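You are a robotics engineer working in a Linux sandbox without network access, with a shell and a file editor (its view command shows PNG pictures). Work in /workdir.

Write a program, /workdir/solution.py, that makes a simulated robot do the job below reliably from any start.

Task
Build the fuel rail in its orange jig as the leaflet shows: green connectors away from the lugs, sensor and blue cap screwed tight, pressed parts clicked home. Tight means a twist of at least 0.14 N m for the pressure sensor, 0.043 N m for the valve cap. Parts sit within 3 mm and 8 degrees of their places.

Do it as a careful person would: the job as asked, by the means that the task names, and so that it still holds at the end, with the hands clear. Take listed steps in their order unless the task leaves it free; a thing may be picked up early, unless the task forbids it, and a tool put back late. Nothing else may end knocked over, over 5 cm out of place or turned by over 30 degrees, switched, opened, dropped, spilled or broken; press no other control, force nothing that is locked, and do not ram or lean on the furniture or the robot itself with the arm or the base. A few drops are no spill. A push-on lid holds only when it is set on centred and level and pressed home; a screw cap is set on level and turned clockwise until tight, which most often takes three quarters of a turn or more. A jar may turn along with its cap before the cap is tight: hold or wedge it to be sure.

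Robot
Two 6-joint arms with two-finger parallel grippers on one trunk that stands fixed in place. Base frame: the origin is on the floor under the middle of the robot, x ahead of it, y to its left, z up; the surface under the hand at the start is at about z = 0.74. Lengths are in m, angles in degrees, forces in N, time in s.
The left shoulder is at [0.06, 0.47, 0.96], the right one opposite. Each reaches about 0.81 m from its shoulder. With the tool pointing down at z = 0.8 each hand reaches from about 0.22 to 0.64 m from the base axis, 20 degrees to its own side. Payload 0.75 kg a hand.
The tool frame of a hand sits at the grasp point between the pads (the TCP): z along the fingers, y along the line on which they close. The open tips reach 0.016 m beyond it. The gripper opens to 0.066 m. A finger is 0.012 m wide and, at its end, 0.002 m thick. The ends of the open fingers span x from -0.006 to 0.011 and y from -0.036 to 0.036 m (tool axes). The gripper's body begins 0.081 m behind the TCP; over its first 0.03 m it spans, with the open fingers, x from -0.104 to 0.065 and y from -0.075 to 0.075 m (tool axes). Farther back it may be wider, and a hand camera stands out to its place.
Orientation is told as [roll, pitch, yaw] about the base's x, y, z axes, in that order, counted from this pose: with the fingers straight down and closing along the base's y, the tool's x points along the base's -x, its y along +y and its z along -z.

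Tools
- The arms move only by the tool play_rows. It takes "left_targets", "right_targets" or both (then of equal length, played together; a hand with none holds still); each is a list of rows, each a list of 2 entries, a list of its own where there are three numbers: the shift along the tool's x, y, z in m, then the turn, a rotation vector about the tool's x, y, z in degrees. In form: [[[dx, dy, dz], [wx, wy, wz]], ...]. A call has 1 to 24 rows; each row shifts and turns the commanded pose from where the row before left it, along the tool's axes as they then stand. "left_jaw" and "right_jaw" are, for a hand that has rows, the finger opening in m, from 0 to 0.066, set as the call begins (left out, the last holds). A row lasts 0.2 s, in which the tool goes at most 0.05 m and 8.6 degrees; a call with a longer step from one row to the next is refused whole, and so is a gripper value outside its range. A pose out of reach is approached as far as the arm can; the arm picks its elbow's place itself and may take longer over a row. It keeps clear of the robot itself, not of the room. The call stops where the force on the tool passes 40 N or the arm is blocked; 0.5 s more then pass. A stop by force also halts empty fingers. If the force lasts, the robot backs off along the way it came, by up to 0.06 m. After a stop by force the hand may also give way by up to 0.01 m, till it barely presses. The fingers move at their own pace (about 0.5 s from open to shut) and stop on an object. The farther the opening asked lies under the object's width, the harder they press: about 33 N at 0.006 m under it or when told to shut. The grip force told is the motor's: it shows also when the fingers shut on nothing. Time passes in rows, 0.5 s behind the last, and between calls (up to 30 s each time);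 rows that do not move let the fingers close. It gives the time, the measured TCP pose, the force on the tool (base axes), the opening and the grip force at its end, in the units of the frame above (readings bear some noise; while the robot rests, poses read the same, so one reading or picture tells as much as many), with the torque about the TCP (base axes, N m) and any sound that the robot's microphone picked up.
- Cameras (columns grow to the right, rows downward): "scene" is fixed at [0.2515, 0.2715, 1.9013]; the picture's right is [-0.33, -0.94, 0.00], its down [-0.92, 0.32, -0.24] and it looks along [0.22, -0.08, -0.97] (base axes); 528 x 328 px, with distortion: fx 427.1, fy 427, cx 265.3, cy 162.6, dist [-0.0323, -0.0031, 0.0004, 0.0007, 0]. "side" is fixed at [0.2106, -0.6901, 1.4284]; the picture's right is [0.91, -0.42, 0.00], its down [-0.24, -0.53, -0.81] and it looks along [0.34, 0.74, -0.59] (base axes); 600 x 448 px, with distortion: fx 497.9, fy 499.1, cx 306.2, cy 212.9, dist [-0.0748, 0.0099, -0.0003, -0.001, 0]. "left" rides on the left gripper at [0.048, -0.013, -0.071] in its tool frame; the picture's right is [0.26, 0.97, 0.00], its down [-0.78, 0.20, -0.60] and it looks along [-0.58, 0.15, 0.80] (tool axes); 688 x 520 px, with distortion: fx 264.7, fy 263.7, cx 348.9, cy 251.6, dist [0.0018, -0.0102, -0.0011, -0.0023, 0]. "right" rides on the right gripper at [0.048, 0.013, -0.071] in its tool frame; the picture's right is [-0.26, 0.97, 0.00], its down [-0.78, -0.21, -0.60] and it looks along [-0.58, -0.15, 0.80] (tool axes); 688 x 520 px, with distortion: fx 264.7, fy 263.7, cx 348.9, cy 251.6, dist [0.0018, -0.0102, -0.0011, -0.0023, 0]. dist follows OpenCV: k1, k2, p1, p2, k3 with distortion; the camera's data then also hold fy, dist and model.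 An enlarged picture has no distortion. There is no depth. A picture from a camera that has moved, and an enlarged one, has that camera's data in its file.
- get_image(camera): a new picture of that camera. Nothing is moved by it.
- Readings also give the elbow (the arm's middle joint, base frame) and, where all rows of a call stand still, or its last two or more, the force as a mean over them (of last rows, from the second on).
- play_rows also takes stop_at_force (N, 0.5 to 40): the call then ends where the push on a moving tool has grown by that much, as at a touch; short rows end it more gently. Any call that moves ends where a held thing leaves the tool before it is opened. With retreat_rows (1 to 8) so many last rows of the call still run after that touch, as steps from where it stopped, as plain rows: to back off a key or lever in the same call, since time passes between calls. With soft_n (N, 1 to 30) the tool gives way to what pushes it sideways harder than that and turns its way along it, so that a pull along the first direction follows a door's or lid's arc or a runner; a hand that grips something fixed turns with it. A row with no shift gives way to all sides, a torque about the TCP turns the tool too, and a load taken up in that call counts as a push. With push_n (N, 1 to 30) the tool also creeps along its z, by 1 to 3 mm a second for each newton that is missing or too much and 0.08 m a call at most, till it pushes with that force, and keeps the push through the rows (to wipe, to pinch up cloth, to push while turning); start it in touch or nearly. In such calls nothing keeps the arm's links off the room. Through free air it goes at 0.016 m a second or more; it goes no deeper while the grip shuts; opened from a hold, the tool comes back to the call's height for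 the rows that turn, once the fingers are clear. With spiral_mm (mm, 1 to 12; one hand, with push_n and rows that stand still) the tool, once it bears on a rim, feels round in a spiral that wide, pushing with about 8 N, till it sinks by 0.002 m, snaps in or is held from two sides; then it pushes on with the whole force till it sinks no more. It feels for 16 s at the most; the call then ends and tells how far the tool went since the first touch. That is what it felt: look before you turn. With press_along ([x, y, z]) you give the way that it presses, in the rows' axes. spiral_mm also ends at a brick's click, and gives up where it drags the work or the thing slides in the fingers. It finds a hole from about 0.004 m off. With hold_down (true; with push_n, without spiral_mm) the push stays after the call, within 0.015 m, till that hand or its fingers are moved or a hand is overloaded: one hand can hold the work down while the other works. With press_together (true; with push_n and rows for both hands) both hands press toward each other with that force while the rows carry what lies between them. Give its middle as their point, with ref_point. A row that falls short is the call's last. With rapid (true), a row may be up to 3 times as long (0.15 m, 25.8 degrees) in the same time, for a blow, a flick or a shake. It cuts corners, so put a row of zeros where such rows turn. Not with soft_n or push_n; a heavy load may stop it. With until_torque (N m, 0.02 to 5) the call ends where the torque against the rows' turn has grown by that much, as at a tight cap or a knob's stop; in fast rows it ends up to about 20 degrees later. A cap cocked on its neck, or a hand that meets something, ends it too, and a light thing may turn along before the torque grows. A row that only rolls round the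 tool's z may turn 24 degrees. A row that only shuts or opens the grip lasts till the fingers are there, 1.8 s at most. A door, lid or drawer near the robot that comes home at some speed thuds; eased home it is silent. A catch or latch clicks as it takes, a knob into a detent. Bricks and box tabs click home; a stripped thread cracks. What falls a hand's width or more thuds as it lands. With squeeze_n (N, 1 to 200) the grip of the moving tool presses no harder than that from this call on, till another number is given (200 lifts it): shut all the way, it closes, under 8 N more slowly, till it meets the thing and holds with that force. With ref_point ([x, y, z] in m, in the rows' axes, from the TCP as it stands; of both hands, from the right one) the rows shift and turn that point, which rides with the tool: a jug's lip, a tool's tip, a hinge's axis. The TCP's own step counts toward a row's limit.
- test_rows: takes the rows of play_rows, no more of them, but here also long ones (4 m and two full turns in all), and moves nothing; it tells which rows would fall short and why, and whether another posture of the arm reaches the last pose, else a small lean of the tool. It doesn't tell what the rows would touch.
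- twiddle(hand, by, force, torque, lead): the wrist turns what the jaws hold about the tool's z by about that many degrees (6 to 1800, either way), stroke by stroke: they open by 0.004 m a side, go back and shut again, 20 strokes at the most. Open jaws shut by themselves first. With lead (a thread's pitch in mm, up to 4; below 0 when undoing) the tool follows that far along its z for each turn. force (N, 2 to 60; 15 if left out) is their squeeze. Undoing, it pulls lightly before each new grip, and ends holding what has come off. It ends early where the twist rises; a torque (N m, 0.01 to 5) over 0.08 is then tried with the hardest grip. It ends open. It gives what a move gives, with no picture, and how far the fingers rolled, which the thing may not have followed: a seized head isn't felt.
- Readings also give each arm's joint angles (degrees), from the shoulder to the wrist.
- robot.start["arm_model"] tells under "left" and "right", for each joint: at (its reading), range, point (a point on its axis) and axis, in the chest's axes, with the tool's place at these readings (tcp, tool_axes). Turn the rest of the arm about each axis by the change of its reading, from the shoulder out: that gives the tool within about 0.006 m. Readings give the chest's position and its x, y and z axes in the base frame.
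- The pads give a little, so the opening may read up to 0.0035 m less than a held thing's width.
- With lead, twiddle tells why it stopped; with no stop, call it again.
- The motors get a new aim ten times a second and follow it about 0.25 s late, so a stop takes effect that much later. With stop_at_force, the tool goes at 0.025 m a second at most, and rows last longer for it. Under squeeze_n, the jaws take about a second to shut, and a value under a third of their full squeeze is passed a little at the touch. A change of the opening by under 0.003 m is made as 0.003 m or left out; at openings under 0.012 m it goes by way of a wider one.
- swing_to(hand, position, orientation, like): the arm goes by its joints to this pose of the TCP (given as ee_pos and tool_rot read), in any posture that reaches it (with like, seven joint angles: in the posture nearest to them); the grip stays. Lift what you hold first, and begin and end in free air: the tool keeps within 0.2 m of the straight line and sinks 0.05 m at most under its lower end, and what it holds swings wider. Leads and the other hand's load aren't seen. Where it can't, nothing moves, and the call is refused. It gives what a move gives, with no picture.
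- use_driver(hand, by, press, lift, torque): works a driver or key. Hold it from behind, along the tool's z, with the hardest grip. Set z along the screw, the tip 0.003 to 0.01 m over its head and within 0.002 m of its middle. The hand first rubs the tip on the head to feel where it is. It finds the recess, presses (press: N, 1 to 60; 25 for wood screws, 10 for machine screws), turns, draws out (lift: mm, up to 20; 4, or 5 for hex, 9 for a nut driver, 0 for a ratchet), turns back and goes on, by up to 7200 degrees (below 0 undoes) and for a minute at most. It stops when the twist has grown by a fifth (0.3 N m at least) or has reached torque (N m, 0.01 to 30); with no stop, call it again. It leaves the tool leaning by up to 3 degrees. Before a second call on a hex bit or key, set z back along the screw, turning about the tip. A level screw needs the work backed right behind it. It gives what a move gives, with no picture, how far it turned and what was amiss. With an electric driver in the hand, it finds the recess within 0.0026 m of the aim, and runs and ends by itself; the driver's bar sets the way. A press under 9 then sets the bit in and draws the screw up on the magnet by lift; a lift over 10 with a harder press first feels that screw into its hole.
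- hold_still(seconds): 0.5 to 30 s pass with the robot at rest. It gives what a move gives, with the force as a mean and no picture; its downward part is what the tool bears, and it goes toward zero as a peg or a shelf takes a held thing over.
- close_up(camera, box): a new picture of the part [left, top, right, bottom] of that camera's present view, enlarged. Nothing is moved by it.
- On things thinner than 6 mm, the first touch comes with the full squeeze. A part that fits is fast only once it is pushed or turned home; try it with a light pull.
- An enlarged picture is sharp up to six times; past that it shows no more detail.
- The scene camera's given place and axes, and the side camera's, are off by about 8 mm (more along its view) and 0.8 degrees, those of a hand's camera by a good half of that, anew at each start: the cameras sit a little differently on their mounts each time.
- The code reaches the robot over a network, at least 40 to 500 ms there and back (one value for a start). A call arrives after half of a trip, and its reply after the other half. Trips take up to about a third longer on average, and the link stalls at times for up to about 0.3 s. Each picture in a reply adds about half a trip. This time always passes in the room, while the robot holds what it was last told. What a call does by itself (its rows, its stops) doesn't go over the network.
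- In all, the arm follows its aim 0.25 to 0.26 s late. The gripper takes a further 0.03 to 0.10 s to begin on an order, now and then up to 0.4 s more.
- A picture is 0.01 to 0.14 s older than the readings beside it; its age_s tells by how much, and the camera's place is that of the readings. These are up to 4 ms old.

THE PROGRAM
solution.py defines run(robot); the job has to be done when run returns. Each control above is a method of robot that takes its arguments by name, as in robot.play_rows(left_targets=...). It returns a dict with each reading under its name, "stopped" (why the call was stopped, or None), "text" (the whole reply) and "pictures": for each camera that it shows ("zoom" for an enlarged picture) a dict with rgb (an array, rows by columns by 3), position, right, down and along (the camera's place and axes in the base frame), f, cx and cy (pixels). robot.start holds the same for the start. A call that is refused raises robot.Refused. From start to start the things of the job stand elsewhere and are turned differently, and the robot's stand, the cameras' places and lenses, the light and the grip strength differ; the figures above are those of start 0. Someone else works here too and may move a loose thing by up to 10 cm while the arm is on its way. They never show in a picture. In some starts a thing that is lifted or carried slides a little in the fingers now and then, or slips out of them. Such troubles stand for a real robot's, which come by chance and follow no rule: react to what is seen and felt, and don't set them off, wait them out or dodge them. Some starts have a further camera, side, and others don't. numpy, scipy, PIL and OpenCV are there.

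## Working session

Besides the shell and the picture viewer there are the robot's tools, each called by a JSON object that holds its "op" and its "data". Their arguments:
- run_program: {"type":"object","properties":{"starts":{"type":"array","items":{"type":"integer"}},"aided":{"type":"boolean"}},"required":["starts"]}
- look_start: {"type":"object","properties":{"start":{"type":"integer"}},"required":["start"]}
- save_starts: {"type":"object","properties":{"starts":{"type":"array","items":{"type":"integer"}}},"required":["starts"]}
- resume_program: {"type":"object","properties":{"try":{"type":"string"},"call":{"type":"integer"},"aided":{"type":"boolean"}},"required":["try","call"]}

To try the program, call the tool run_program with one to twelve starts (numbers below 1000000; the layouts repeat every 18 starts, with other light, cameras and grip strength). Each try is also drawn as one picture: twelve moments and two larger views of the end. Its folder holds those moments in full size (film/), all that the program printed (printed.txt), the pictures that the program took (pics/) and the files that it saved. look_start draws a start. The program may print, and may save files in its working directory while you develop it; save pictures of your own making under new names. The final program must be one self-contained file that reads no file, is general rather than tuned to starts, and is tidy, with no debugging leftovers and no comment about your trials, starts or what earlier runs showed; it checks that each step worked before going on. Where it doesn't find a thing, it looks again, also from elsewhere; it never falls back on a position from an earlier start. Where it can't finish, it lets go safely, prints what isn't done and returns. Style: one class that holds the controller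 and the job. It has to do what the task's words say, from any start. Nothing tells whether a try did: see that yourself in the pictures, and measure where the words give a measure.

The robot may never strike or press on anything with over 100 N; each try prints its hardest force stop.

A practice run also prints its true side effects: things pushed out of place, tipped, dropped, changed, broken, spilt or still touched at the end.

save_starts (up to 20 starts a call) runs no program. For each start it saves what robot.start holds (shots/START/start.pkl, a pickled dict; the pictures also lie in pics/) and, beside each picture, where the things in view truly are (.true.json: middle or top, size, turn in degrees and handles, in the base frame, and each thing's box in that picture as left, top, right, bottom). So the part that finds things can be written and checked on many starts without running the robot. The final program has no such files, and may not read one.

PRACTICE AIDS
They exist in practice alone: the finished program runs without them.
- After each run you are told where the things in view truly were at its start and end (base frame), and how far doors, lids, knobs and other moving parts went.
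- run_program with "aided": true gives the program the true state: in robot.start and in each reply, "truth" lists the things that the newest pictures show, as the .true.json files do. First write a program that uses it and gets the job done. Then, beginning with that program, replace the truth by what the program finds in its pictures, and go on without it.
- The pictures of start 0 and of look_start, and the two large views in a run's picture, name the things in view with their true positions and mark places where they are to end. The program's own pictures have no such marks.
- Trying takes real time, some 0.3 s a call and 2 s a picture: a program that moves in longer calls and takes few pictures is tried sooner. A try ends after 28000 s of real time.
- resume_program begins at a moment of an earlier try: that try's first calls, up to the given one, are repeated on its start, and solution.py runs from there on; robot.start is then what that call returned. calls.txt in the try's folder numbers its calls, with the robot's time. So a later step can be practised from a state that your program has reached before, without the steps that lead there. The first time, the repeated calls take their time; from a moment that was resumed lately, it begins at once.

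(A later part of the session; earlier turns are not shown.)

```bash
cd /workdir && cat src/b_shapes.py; cat tmp/sim.py
```

```text
# ---------------------------------------------------------------- drawings

METAL, PALE, BLACK, ORANGE, RED, AMBER, YELLOW, BRASS, GREEN, BLUE = range(10)
BACKDROP = -1


def solid(corners, paint, step=3.0, foot=False):
    """A convex piece. Each crease sample holds: point, tangent, and for both faces normal, way in and paint."""
    corners = np.array(corners, float)
    hull = ConvexHull(corners)
    normals, middles = hull.equations[:, :3], corners[hull.simplices].mean(1)
    creases = []
    for a, neighbours in enumerate(hull.neighbors):
        for k, b in enumerate(neighbours):
            start, end = corners[np.delete(hull.simplices[a], k)]
            on_floor = max(start[2], end[2]) < corners[:, 2].min() + 1e-6
            if b < a or normals[a] @ normals[b] > 0.999 or (on_floor and not foot):
                continue
            count, tangent = round(np.linalg.norm(end - start) / step), unit(end - start)
            ways = [unit(way - tangent * (way @ tangent)) for way in middles[[a, b]] - start]
            creases += [np.r_[start + (i + 0.5) / count * (end - start), tangent, normals[a], normals[b],
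                              ways[0], ways[1], paint, paint] for i in range(count)]
    planes = np.unique(hull.equations.round(6), axis=0)
    return Record(creases=creases, bands=[], cones=[], planes=[planes], hulls=[corners])


def turned(profile, x=0.0, y=0.0, step=2.0, opaque=True):
    """A round piece from its profile of (radius, height[, paint from here on]), drawn up the outside."""
    knots = np.array([knot[:2] for knot in profile], float)
    paints = []
    for knot in profile:
        paints.append(knot[2] if len(knot) > 2 else paints[-1])
    ways = unit(np.diff(knots, axis=0))
    creases, bands, cones, hulls = [], [], [], []
    for k in range(1, len(knots) - 1):
        (radius, z), before, after = knots[k], ways[k - 1], ways[k]
        count = max(10, int(2 * np.pi * radius / step))
        for angle in (np.arange(count) + 0.37 * k) * 2 * np.pi / count:
            c, s = np.cos(angle), np.sin(angle)
            flat = np.array([(before[1], -before[0]), (after[1], -after[0]), -before, after])
            creases.append(np.r_[x + radius * c, y + radius * s, z, -s, c, 0,
                                 (flat[:, [0, 0, 1]] * [c, s, 1]).ravel(), paints[k - 1], paints[k]])
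    around = np.arange(12) * np.pi / 6
    for low, high, way, paint in zip(knots, knots[1:], ways, paints):
        count = int(np.linalg.norm(high - low) / step * 1.5 + 0.3) if way[1] > 0.3 else 0
        bands += [np.r_[x, y, low + (i + 0.5) / count * (high - low), way, paint] for i in range(count)]
        cones.append(np.r_[x, y, low, high - low])
        if way[1] > 0.3:
            rims = [np.c_[x + r * np.cos(around), y + r * np.sin(around), np.full(12, z)]
                    for r, z in np.linspace(low, high, 2 + int(abs(high - low)[0] / 1.5))]
            hulls += [np.vstack(pair) for pair in zip(rims, rims[1:])]
    return Record(creases=creases, bands=bands, cones=cones * opaque, planes=[], hulls=hulls * opaque)


def bulk(corners):
    """A piece that is only in the way; its edges aren't looked for."""
    return Record(creases=[], bands=[], cones=[], planes=[], hulls=[np.array(corners, float)])


def block(x0, x1, y0, y1, z0, z1, chamfer=0.0):
    corners = []
    for x, dx in ((x0, chamfer), (x1, -chamfer)):
        for y, dy in ((y0, chamfer), (y1, -chamfer)):
            corners += [(u, v, z) for u, v in ((x + dx, y), (x, y + dy)) for z in (z0, z1 - chamfer)]
            corners.append((x + dx, y + dy, z1))
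    return np.unique(corners, axis=0)


def plate(x, y, half_x, half_y, radius, z0, z1):
    return [(x + sx * (half_x - radius + radius * np.cos(a)), y + sy * (half_y - radius + radius * np.sin(a)), z)
            for sx in (1, -1) for sy in (1, -1) for a in np.arange(4) * np.pi / 6 for z in (z0, z1)]


def hexagon(x, y, flats, z0, z1, phase=0.0):
    return [(x + flats / 3 ** 0.5 * np.cos(a), y + flats / 3 ** 0.5 * np.sin(a), z)
            for a in np.arange(6) * np.pi / 3 + phase for z in (z0, z1)]


def drawing(*pieces):
    """Pieces joined to one drawing."""
    def stack(name, width):
        return np.array([row for piece in pieces for row in getattr(piece, name)]).reshape(-1, width)

    planes = [group for piece in pieces for group in piece.planes]
    hulls = [hull for piece in pieces for hull in piece.hulls]
    corners = np.vstack(hulls)
    middle = (corners.min(0) + corners.max(0)) / 2
    return Record(creases=stack('creases', 20), bands=stack('bands', 7), cones=stack('cones', 6),
                  planes=np.vstack(planes + [np.zeros((0, 4))]), firsts=np.cumsum([0] + list(map(len, planes)))[:-1],
                  hulls=hulls, corners=corners, skin=np.vstack([corners, stack('creases', 20)[::4, :3]]), middle=middle,
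                  radius=np.linalg.norm(corners - middle, axis=1).max())


def distance_from(hulls, points):
    """About how far points lie outside a set of convex hulls."""
    return np.min([(points @ planes[:, :3].T + planes[:, 3]).max(-1)
                   for planes in (np.unique(ConvexHull(hull).equations.round(4), axis=0) for hull in hulls)], axis=0)


def hidden(shape, points, eye):
    """Which points the drawing hides from the eye."""
    sight, covered = eye - points, np.zeros(len(points), bool)
    if len(shape.planes):
        slope = sight @ shape.planes[:, :3].T
        entering = slope < -1e-9
        crossing = -(points @ shape.planes[:, :3].T + shape.planes[:, 3]) / np.where(abs(slope) < 1e-9, 1e-9, slope)
        enter = np.maximum.reduceat(np.where(entering, crossing, 0), shape.firsts, 1)
        leave = np.minimum.reduceat(np.where(entering, 1, crossing), shape.firsts, 1)
        covered |= (np.maximum(enter, 0) < np.minimum(leave, 1)).any(1)
    if len(shape.cones):
        x, y, r, z, dr, dz = shape.cones.T
        climb = np.where(abs(sight[:, 2:]) < 1e-4, 1e-4, sight[:, 2:])
        t0, dt = (z - points[:, 2:]) / climb, dz / climb
        ax, ay = points[:, :1] + t0 * sight[:, :1] - x, points[:, 1:2] + t0 * sight[:, 1:2] - y
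        bx, by = dt * sight[:, :1], dt * sight[:, 1:2]
        a, b = bx * bx + by * by - dr * dr + 1e-12, ax * bx + ay * by - r * dr
        square = b * b - a * (ax * ax + ay * ay - r * r)
        for sign in (1, -1):
            s = (sign * np.sqrt(np.maximum(square, 0)) - b) / a
            covered |= ((square > 0) & (s >= 0) & (s <= 1) & (t0 + s * dt > 0) & (t0 + s * dt < 1)).any(1)
    return covered


def outline(shape, eye):
    """The edges facing the eye, as rows of point, tangent, way across, outward way, paint before and after."""
    c = shape.creases
    sight = unit(eye - c[:, :3])
    first, second = (c[:, 6:9] * sight).sum(1) > 0.02, (c[:, 9:12] * sight).sum(1) > 0.02
    across = c[:, 15:18] * second[:, None] - c[:, 12:15] * first[:, None]
    across[second & ~first] *= -1
    rows = [np.c_[c[:, :6], across, unit(c[:, 6:9] + c[:, 9:12]), np.where(first, c[:, 18], c[:, 19]),
                  np.where(first & second, c[:, 19], BACKDROP)][first | second]]
    x, y, r, z, dr, dz, paint = shape.bands.T
    grazing = (r - dr / dz * (z - eye[2])) / np.maximum(np.hypot(eye[0] - x, eye[1] - y), 1e-6)
    for sign in (1, -1):
        angle = np.arctan2(eye[1] - y, eye[0] - x) + sign * np.arccos(np.clip(grazing, -1, 1))
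        cos, sin = np.cos(angle), np.sin(angle)
        normal = np.c_[dz * cos, dz * sin, -dr]
        rows.append(np.c_[x + r * cos, y + r * sin, z, dr * cos, dr * sin, dz, normal, normal,
                          paint, np.full(len(x), BACKDROP)][abs(grazing) < 0.97])
    return np.vstack(rows)


# ---------------------------------------------------------------- the things of the job

RAIL_SEAT = shift(z=26.0)
HOLDER_X, HOLDER_Y, HOLDER_TOP = 290.0, 65.0, 20.0
HOLDER_HOLES = [(side * HOLDER_X, HOLDER_Y + (k - 1.5) * 58, radius)
                for side, radii in ((-1, [7.1] * 4), (1, [6.6, 6.2, 5.5, 5.5])) for k, radius in enumerate(radii)]
CUPS, LUG_HOLE = (-139.5, -46.5, 46.5, 139.5), 26.0
ORANGE_BLOCKS = [(-18, 18, -22, 22)] + [box for s in (1, -1) for box in (
    (93 * s - 14, 93 * s + 14, -12, 41), (165 * s - 18, 165 * s + 18, -22, 22))]


def fixture_drawing():
    """The jig and the two strips of holes beside it."""
    pieces = [solid(plate(0, 9, 215, 49, 6, 0, 8), PALE, 8)]
    pieces += [solid(block(*box, 8, 26, 2.7), ORANGE, 5, foot=True) for box in ORANGE_BLOCKS]
    for s in (1, -1):
        cheek = ((12.5, 26), (22, 26), (22, 39), (15.5, 39), (12.5, 34.2))
        pieces += [solid([(165 * s + x, side * y, z) for x in (-12, 12) for y, z in cheek], ORANGE, 4)
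                   for side in (1, -1)]
        stop = ((190.5, 8), (200, 8), (200, 39), (193.5, 39), (190.5, 34.2))
        pieces.append(solid([(s * x, y, z) for y in (-14, 14) for x, z in stop], ORANGE, 4, foot=True))
        pieces.append(solid(plate(s * HOLDER_X, HOLDER_Y, 26, 122, 7, 0, 6), PALE, 9))
        pieces.append(solid(plate(s * HOLDER_X, HOLDER_Y, 15, 102.6, 1.5, 6, HOLDER_TOP), PALE, 9))
        pieces += [bulk(hexagon(206.5 * s, 9 + y, 10, 8, 13)) for y in (-40, 40)]
        pieces += [bulk(hexagon(s * HOLDER_X + x, HOLDER_Y + y, 10, 6, 11)) for x in (-17, 17) for y in (-112, 112)]
    pieces += [turned([(r + 1, HOLDER_TOP, PALE), (r, HOLDER_TOP), (r - 0.1, HOLDER_TOP - 1)], x, y, opaque=False)
               for x, y, r in HOLDER_HOLES]
    return drawing(*pieces)


def rail_drawing():
    def boss(x, radius, top, mouth, bore):
        return turned([(radius + 1, 18, METAL), (radius, 18), (radius, top - 0.6), (radius - 0.6, top),
                       (mouth, top), (bore, top - mouth + bore), (bore, 18)], x, step=2.5)

    pieces = [solid(block(-190, 190, -12, 12, 0, 18, 2.8), METAL, 5)]
    pieces += [boss(x, 10.1, 32, 8.5, 6.9) for x in CUPS] + [boss(0, 11, 28, 7.4, 6.1), boss(93, 9.4, 28, 7.2, 5.8)]
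    for x in (-93, 93):
        pieces.append(solid(plate(x, 22, 12, 17, 3, 0, 10), METAL))
        pieces.append(turned([(7.2, 10, METAL), (6.2, 10), (5.2, 9), (5.2, 8)], x, LUG_HOLE, opaque=False))
    pieces.append(turned([(4, 18, METAL), (4, 41.2), (5.2, 42.4), (4, 43.6), (4, 56.5), (3, 58), (0, 58)], 179))
    pieces.append(solid(hexagon(-93, 0, 13, 18, 27, 30 * DEG), BRASS, foot=True))
    pieces.append(turned([(3.9, 27, BRASS), (3.9, 35.2), (3.1, 36), (0, 36)], -93))
    return drawing(*pieces)


def injector_drawing():
    """O-ring end at the origin, connector towards -y."""
    half = block(-8, 8, -6.05, 6.05, 0, 11.05, 1.85)
    connector = carried(shift(z=34.3) @ turn('x', 114.3 * DEG) @ shift(z=16.5), np.vstack([half, -half]))
    body = [(0, 0, METAL), (5.2, 0), (6.6, 1.8), (6.6, 3.6, BLUE), (6.6, 5.6, METAL), (6.6, 11, BLACK), (8.35, 11),
            (8.35, 45), (7.8, 45, METAL), (7.8, 55), (4.7, 55), (4.7, 77.1), (3.5, 78.3), (0, 78.3)]
    return drawing(turned(body), solid(connector, GREEN, 2, foot=True))


def sensor_drawing():
    top = [(8.5, 20.2, BRASS), (8.5, 21.6), (10.85, 21.6), (10.85, 25.7), (9.05, 27.5), (8.3, 27.5, BLACK), (8.3, 44),
           (7.3, 45), (0, 45)]
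    return drawing(turned([(0, 0, BRASS), (4.55, 0), (5.55, 1.9), (5.55, 9.8)]), turned(top),
                   solid(hexagon(0, 0, 24, 10.7, 19.3) + hexagon(0, 0, 22.2, 9.8, 20.2), BRASS, 2, foot=True))


def cap_drawing(radius, height, bore, paint):
    return drawing(turned([(bore, 3, paint), (bore, 0.4), (radius, 0.4), (radius, height - 1), (radius - 1, height),
                           (0, height)], step=1.5))


FIXTURE = fixture_drawing()
DRAWINGS = {
    'rail': rail_drawing(),
    'injector': injector_drawing(),
    'sensor': sensor_drawing(),
    'ring': drawing(turned([(5.2, 1.5, AMBER), (5.2, 0.5), (10.5, 0.5), (10.5, 9.5), (10, 10), (6.2, 10), (5.2, 9),
                            (5.2, 1.5)], step=1.5)),
    'nozzle cap': cap_drawing(7.4, 18, 5.2, YELLOW),
    'inlet cap': cap_drawing(7.45, 18, 5.0, RED),
    'valve cap': cap_drawing(7.15, 16, 4.6, BLUE),
    'bush': drawing(turned([(0, 0, BLACK), (3.9, 0), (4.9, 1.2), (4.9, 8), (8.9, 8), (8.9, 21.4), (8.2, 22.1),
                            (5.05, 22.1, METAL), (3.1, 22.1, BLACK), (0, 22.1)], step=1.5)),
    'damper': drawing(turned([(0, 0.2, METAL), (4.6, 0.2), (5.5, 1.4), (5.5, 10), (9.1, 10), (16, 14, PALE),
                              (16, 27.2, METAL), (12, 32.1, PALE), (0, 32.1)])),
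}

# What gives a part away: a paint, where on the part it is, its least area, and the (tilt, spin) degrees it rests in.
ANY_WAY = ((0, 0), (90, 0), (180, 0))
MARKS = {
    'rail': (BRASS, (-93, 0, 27), 30, ((0, 0),)),
    'injector': (GREEN, (0, -17, 26), 60, ((80, 0), (94, 0), (80, 180), (94, 180), (88, -40), (88, -140))),
    'sensor': (BRASS, (0, 0, 15), 120, ((88, 0), (100, 0), (88, 30), (100, 30), (55, 0), (0, 0), (180, 0))),
    'ring': (AMBER, (0, 0, 6), 90, ((0, 0), (90, 0))),
    'nozzle cap': (YELLOW, (0, 0, 9), 80, ANY_WAY),
    'inlet cap': (RED, (0, 0, 9), 80, ANY_WAY),
    'valve cap': (BLUE, (0, 0, 8), 70, ANY_WAY),
    'bush': (BLACK, (0, 0, 13), 110, ANY_WAY),
    'damper': (METAL, (0, 0, 19), 150, (*ANY_WAY, (51, 0), (129, 0))),
}

# Sections of a finger in the tool frame: z, x from, x to, inner face beyond half the opening, thickness.
FINGER = np.array([(15.8, -1.5, 8.5, 0.1, 1.6), (-24.6, -15.7, 16.4, 3.9, 15.6), (-45, -27, 28, 5, 23),
                   (-66, -31, 31, 5, 23)])
TIP, PAD_X = FINGER[0, 0], 3.5
HAND_BLOCKS = [(-42, 42, -75, 75, -125, -72), (-104, -30, -26, 26, -135, -81), (30, 66, -28, 28, -95, -62),
               (-36, 36, -36, 36, -235, -120)]


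def finger_corners(side, opening, sections=FINGER):
    return np.array([(x, side * (opening / 2 + inner + depth), z) for z, x0, x1, inner, thickness in sections
                     for x in (x0, x1) for depth in (0, thickness)])


def fingertip_drawing(opening):
    """The front part of both fingers, with the window in their inner faces."""
    pieces = []
    for side in (1, -1):
        pieces.append(solid(finger_corners(side, opening, FINGER[:2]), BLACK, 1.0))
        apex = np.array([3.0, side * (opening / 2 + 2.1), -5.7])
        window = []
        for x in (6.8, -6.1):
            way = np.array([x, side * (opening / 2 + 3.85), -24.6]) - apex
            window += [np.r_[apex + t * way, unit(way), 0, -side, 0, 0, -side, 0, -1, 0, 0, 1, 0, 0, BLACK, BLACK]
                       for t in np.linspace(0.05, 0.95, 18)]
        pieces.append(Record(creases=window, bands=[], cones=[], planes=[], hulls=[]))
    return drawing(*pieces)


def skin(x0, x1, y0, y1, z0, z1, step):
    """Points on the faces of a box."""
    grid = np.stack(np.meshgrid(*[np.linspace(a, b, int(np.ceil((b - a) / step)) + 1)
                                  for a, b in ((x0, x1), (y0, y1), (z0, z1))]), -1).reshape(-1, 3)
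    return grid[((grid == (x0, y0, z0)) | (grid == (x1, y1, z1))).any(1)]


def finger_skin():
    """Points on the finger at +y of a shut hand."""
    layers = []
    for z in np.r_[np.arange(TIP, -10, -2.5), np.arange(-12, -67, -6)]:
        x0, x1, inner, thickness = [np.interp(-z, -FINGER[:, 0], column) for column in FINGER.T[1:]]
        layers.append(skin(x0, x1, inner, inner + thickness, z, z, 4 if z > -10 else 8))
    return np.vstack(layers)


FINGER_SKIN = finger_skin()
HAND_SKIN = np.vstack([skin(*box, 16) for box in HAND_BLOCKS])


def fingers(opening):
    return np.vstack([(FINGER_SKIN + [0, opening / 2, 0]) * [1, side, 1] for side in (1, -1)])


def hand_hulls(opening):
    return [block(*box) for box in HAND_BLOCKS] + [finger_corners(side, opening, FINGER[k:k + 2])
                                                   for side in (1, -1) for k in range(len(FINGER) - 1)]


# Where a part may be gripped: the height on its axis, its width there, the end that is held, and the drawback.
TOP, FOOT = 0, 1
HOLDS = {
    'rail': ((26, 22, TOP, 0),),
    'injector': ((50.5, 15.6, TOP, 0), (12.5, 16.7, FOOT, 0), (61, 9.4, TOP, 3)),
    'sensor': ((35, 16.6, TOP, 0), (15, 27.7, FOOT, 0), (2, 11.1, FOOT, 0.5)),
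    'ring': ((6.3, 21, TOP, 0),),
    'nozzle cap': ((10, 14.8, TOP, 0), (16, 14.8, TOP, 1), (2, 14.8, FOOT, 1)),
    'inlet cap': ((10, 14.9, TOP, 0), (16, 14.9, TOP, 1), (2, 14.9, FOOT, 1)),
    'valve cap': ((9, 14.3, TOP, 0), (14.5, 14.3, TOP, 1), (1.5, 14.3, FOOT, 1)),
    'bush': ((16.5, 17.8, TOP, 0), (20.3, 17.8, TOP, 1), (-0.3, 9.8, FOOT, 0), (5.5, 9.8, FOOT, 0)),
    'damper': ((21, 32, TOP, 0), (3, 11, FOOT, 0)),
}
# How deep in the hand the held spot lies, how much wider than the part the fingers come down, and the drawback.
BITES = ((11.3, 9, 0), (13.8, 5.5, 1))


@cache
def grasps_of(kind):
    """Every way to hold a part that keeps the fingers off the rest of it; the poses are the part's in the tool frame."""
    shape, rows = DRAWINGS[kind], []
    near = [hull for hull in shape.hulls if abs(hull[:, 0]).min() < 40 or np.ptp(hull[:, 0]) > 80]
    leans = np.arange(-50, 51, 5) if kind == 'rail' else np.r_[-170:181:10, -135, -125, -55, -45, -35, 35, 45, 55, 125, 135]
    for (height, width, end, drawback), (depth, gap, shallow) in product(HOLDS[kind], BITES):
        points = np.vstack([fingers(width + 2), fingers(width + gap)])
        points = points[points[:, 2] > -30]
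        for lean in leans * DEG:
            poses = shift(PAD_X, 0, depth) @ turn('y', lean) @ turn('x', np.pi) @ SPINS @ shift(z=-height)
            tried = poses if kind in ('rail', 'injector') else poses[:1]
            free = distance_from(near, (points - tried[:, None, :3, 3]) @ tried[:, :3, :3]).min(1) > 0.2
            rows += [(pose, (width, width + gap), width, width + gap, depth, end, lean, drawback + shallow)
                     for pose in poses[np.broadcast_to(free, len(poses))]]
    names = ('poses', 'spans', 'widths', 'openings', 'depths', 'ends', 'leans', 'drawbacks')
    return Record(**dict(zip(names, map(np.array, zip(*rows)))))
"""Ideal-physics planner check: python3 tmp/sim.py [-v] seeds...  (seeds < 18: real layouts)"""
import sys; ARGS=sys.argv[1:]; sys.argv=['x']
exec(open('/workdir/tmp/bench.py').read())
VERBOSE='-v' in ARGS
REAL={}
def real(S):
    d,n0,n=survey_state(S); return d+'/state%04d.pkl'%n[-1]
class Sim(FuelRailJob):
    restore=classmethod(Dev.restore.__func__)
    def log(self,*a):
        self.events.append(' '.join(map(str,a)))
        if VERBOSE: print('   ',*a,flush=True)
    def anchor(self,arm): pass
    def call(self,*a,**k): pass
    def send(self,arm,aims,**k): return True
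    def aims(self,arm,path,push=0.0):
        arm.q=path[-1]; return path,0
    def drive(self,arm,path,exact=False):
        path=self.spared(arm,path)
        poses=np.array([self.pose(arm,q) for q in path])
        bad=[q for q in path if ((q<JOINT_LIMITS[0]-4*DEG)|(q>JOINT_LIMITS[1]+4*DEG)).any()]
        if bad: self.warn.append('limit %s %s'%(sys._getframe(1).f_code.co_name,(bad[0]/DEG).round()))
        room=self.headroom(poses,HAND_SKIN,1).min()
        if room<0: self.warn.append('hand hits %s %.0f %s'%(sys._getframe(1).f_code.co_name,room,self.events[-1:]))
        if sys._getframe(1).f_code.co_name=='travel':
            rooms=self.headroom(poses,self.riders(arm),1); room=rooms.min(); k=rooms.argmin()
            if room<0 and not (arm.held and arm.held.kind=='bush' and k>=len(poses)-2):
                pts=carried(poses[k],self.riders(arm)); j=(pts[:,2]-self.heights(pts,1)).argmin()
                self.warn.append('travel hits %.0f %s row %d/%d at %s rider %s'%(room,self.events[-1:],k,len(poses),r1(pts[j]),r1(self.riders(arm)[j])))
        arm.q=path[-1]; self.moves+=1
        return True
    def move(self,arm,goal,step=20.0,exact=False):
        ok=super().move(arm,goal,step,exact)
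        e=np.linalg.norm((self.pose(arm)-goal)[:3,3])
        if exact and e>2: self.warn.append('short %s %.0f'%(sys._getframe(1).f_code.co_name,e))
        return ok
    def grip(self,arm,opening,**k):
        arm.jaw=opening; arm.opening=opening if opening else self.width
    def picture(self,arm,*a,**k): return Record(pose=self.pose(arm)@arm.camera)
    def follow(self,view,shape,pose,doubt,blockers): return Record(pose=np.reshape(pose,(-1,4,4))[0],merit=0.8)
    def survey(self,*a): self.log('survey')
    def close_on(self,arm,part,grasp,pose):
        g=grasps_of(part.kind); self.width=g.widths[grasp]
        self.log('close',part.kind,arm.name,r1(pose[:3,3]),'w',g.widths[grasp],'end',g.ends[grasp],'lean',round(g.leans[grasp]/DEG))
        self.grips+=1
        return super().close_on(arm,part,grasp,pose)
    def push(self,arm,goal,point,depth,most):
        self.move(arm,goal,5,True); self.clicked=most>9; self.log('push',arm.name,(arm.q/DEG).round()); return 0.0
    def bear(self,*a): pass
    def covered(self,*a): return 0.0
    def look_for(self,part): self.log('look_for',part.kind,r1(part.pose[:3,3]),(self.arms[1].q/DEG).round())
    def shove(self,part):
        self.log('SHOVE',part.kind,r1(part.pose[:3,3]),'room %.1f'%self.room_at(part)); self.warn.append('shove '+part.kind); super().shove(part)
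    def plan_lane(self,arm):
        lane=super().plan_lane(arm)
        if lane is None: self.warn.append('no lane')
        else:
            q=self.joints(arm,lane)[0]; self.lanes.append('%s %s-%s L%.0f load %.2f'%(arm.name,(q[0]/DEG).round(),lane[0,:2,3].round(),np.linalg.norm(lane[0,:3,3]-lane[1,:3,3]),shoulder_load(q[1],4.0))); self.log('lane',self.lanes[-1])
        return lane
    def plan_cant(self,step):
        s=super().plan_cant(step)
        if s is not None: self.log('cant',r1(s[:3,2]),r1(slant(s)/DEG))
        return s
    def travel(self,arm,goal,exact=False,alone=True):
        ok=super().travel(arm,goal,exact,alone)
        e=np.linalg.norm((self.pose(arm)-goal)[:3,3])
        if e>4 and sys._getframe(1).f_code.co_name!='hand_over': self.warn.append('travel short %s %.0f'%(sys._getframe(1).f_code.co_name,e))
        return ok
    def screw(self,arm,step,seat,height):
        a,b=self.spin_range(arm,seat); self.log('range',round((a-b)/DEG))
        if a-b<85*DEG: self.warn.append('small range %d'%((a-b)/DEG))
        return True
    def inspect(self,arm,step):
        step.part.pose=step.seat; return np.zeros(5)
    def put_down(self,arm,fitting):
        part=arm.held; r=super().put_down(arm,fitting); self.log('put',r,None if part.pose is None else r1(part.pose[:3,3])); return r
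    def set_aside(self,part):
        self.log('ASIDE',part.kind,r1(part.pose[:3,3])); self.asides+=1; return super().set_aside(part)
    def perform(self,step):
        self.log('STEP',step.kind,step.seat[:2,3]); g=self.grips; ok=super().perform(step)
        if step.kind=='rail': self.rail_grips=sum(e.startswith('close rail') for e in self.events)
        return ok
def layout(seed):
    r=R(); r.start=pickle.load(open(os.path.dirname(real(0))+'/tape.pkl','rb'))[2]
    job=Sim.restore(r,real(seed%18))
    if not REAL:
        REAL.update(pickle.load(open('/workdir/tmp/real.pkl','rb')) if os.path.exists('/workdir/tmp/real.pkl') else {})
    if not REAL:
        for S in range(18):
            for p in offline(real(S)).parts:
                if p.pose is not None: REAL.setdefault(p.kind,[]).append(p.pose)
        pickle.dump(REAL,open('/workdir/tmp/real.pkl','wb'))
    rng=np.random.default_rng(seed)
    if seed==10: [p for p in job.parts if p.pose is None][0].pose=shift(-24,91,8.9)@turn('z',1.5)@turn('y',np.pi/2)
    if seed>=18:
        for p in job.parts: p.pose=None
        for p in job.parts:
            for _ in range(1000):
                pose=REAL[p.kind][rng.integers(len(REAL[p.kind]))].copy()
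                mid=carried(pose,p.drawing.middle); s=15 if p.kind=='rail' else 40
                yaw=rng.normal(0,0.08)+np.pi*(rng.random()<0.2) if p.kind=='rail' else rng.uniform(0,7)
                pose=shift(*(mid[:2]+rng.normal(0,s,2)))@turn('z',yaw)@shift(*-mid[:2])@pose
                pts=carried(pose,p.drawing.skin); low=pts[:,2].min()
                g=job.ground(carried(pose,p.drawing.middle)); pose=shift(z=g-low)@pose; pts=carried(pose,p.drawing.skin)
                if (job.heights(pts,3)<=g).all() and job.on_bench(pts,25).all() and min(np.linalg.norm(job.shoulder(a)[:2]-pose[:2,3]) for a in job.arms)<740:
                    p.pose=pose; break
    job.events,job.warn,job.moves,job.grips,job.asides,job.rail_grips=[],[],0,0,0,0
    job.get_ready=lambda: True; job.lanes=[]
    if '-r' in ARGS: job.perform=lambda step,f=job.perform: f(step) and False
    for a in job.arms: a.held=None
    return job
if ARGS and ARGS[-1].isdigit():
  import io,contextlib
  for seed in [int(a) for a in ARGS if a.isdigit()]:
    job=layout(seed); t=time.process_time(); out=io.StringIO()
    with contextlib.redirect_stdout(sys.stdout if VERBOSE else out):
        try: job.run()
        except Exception: print(traceback.format_exc()[-700:])
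    left=[s for s in job.steps if not s.done]
    print(seed,'OK' if not left else 'FAIL at %s %s'%(left[0].kind,left[0].seat[:2,3]),'%.0fs'%(time.process_time()-t),'grips',job.grips,'rail',job.rail_grips,'asides',job.asides,job.warn[:4],job.lanes,out.getvalue() if 'Error' in out.getvalue() else '',flush=True)
```

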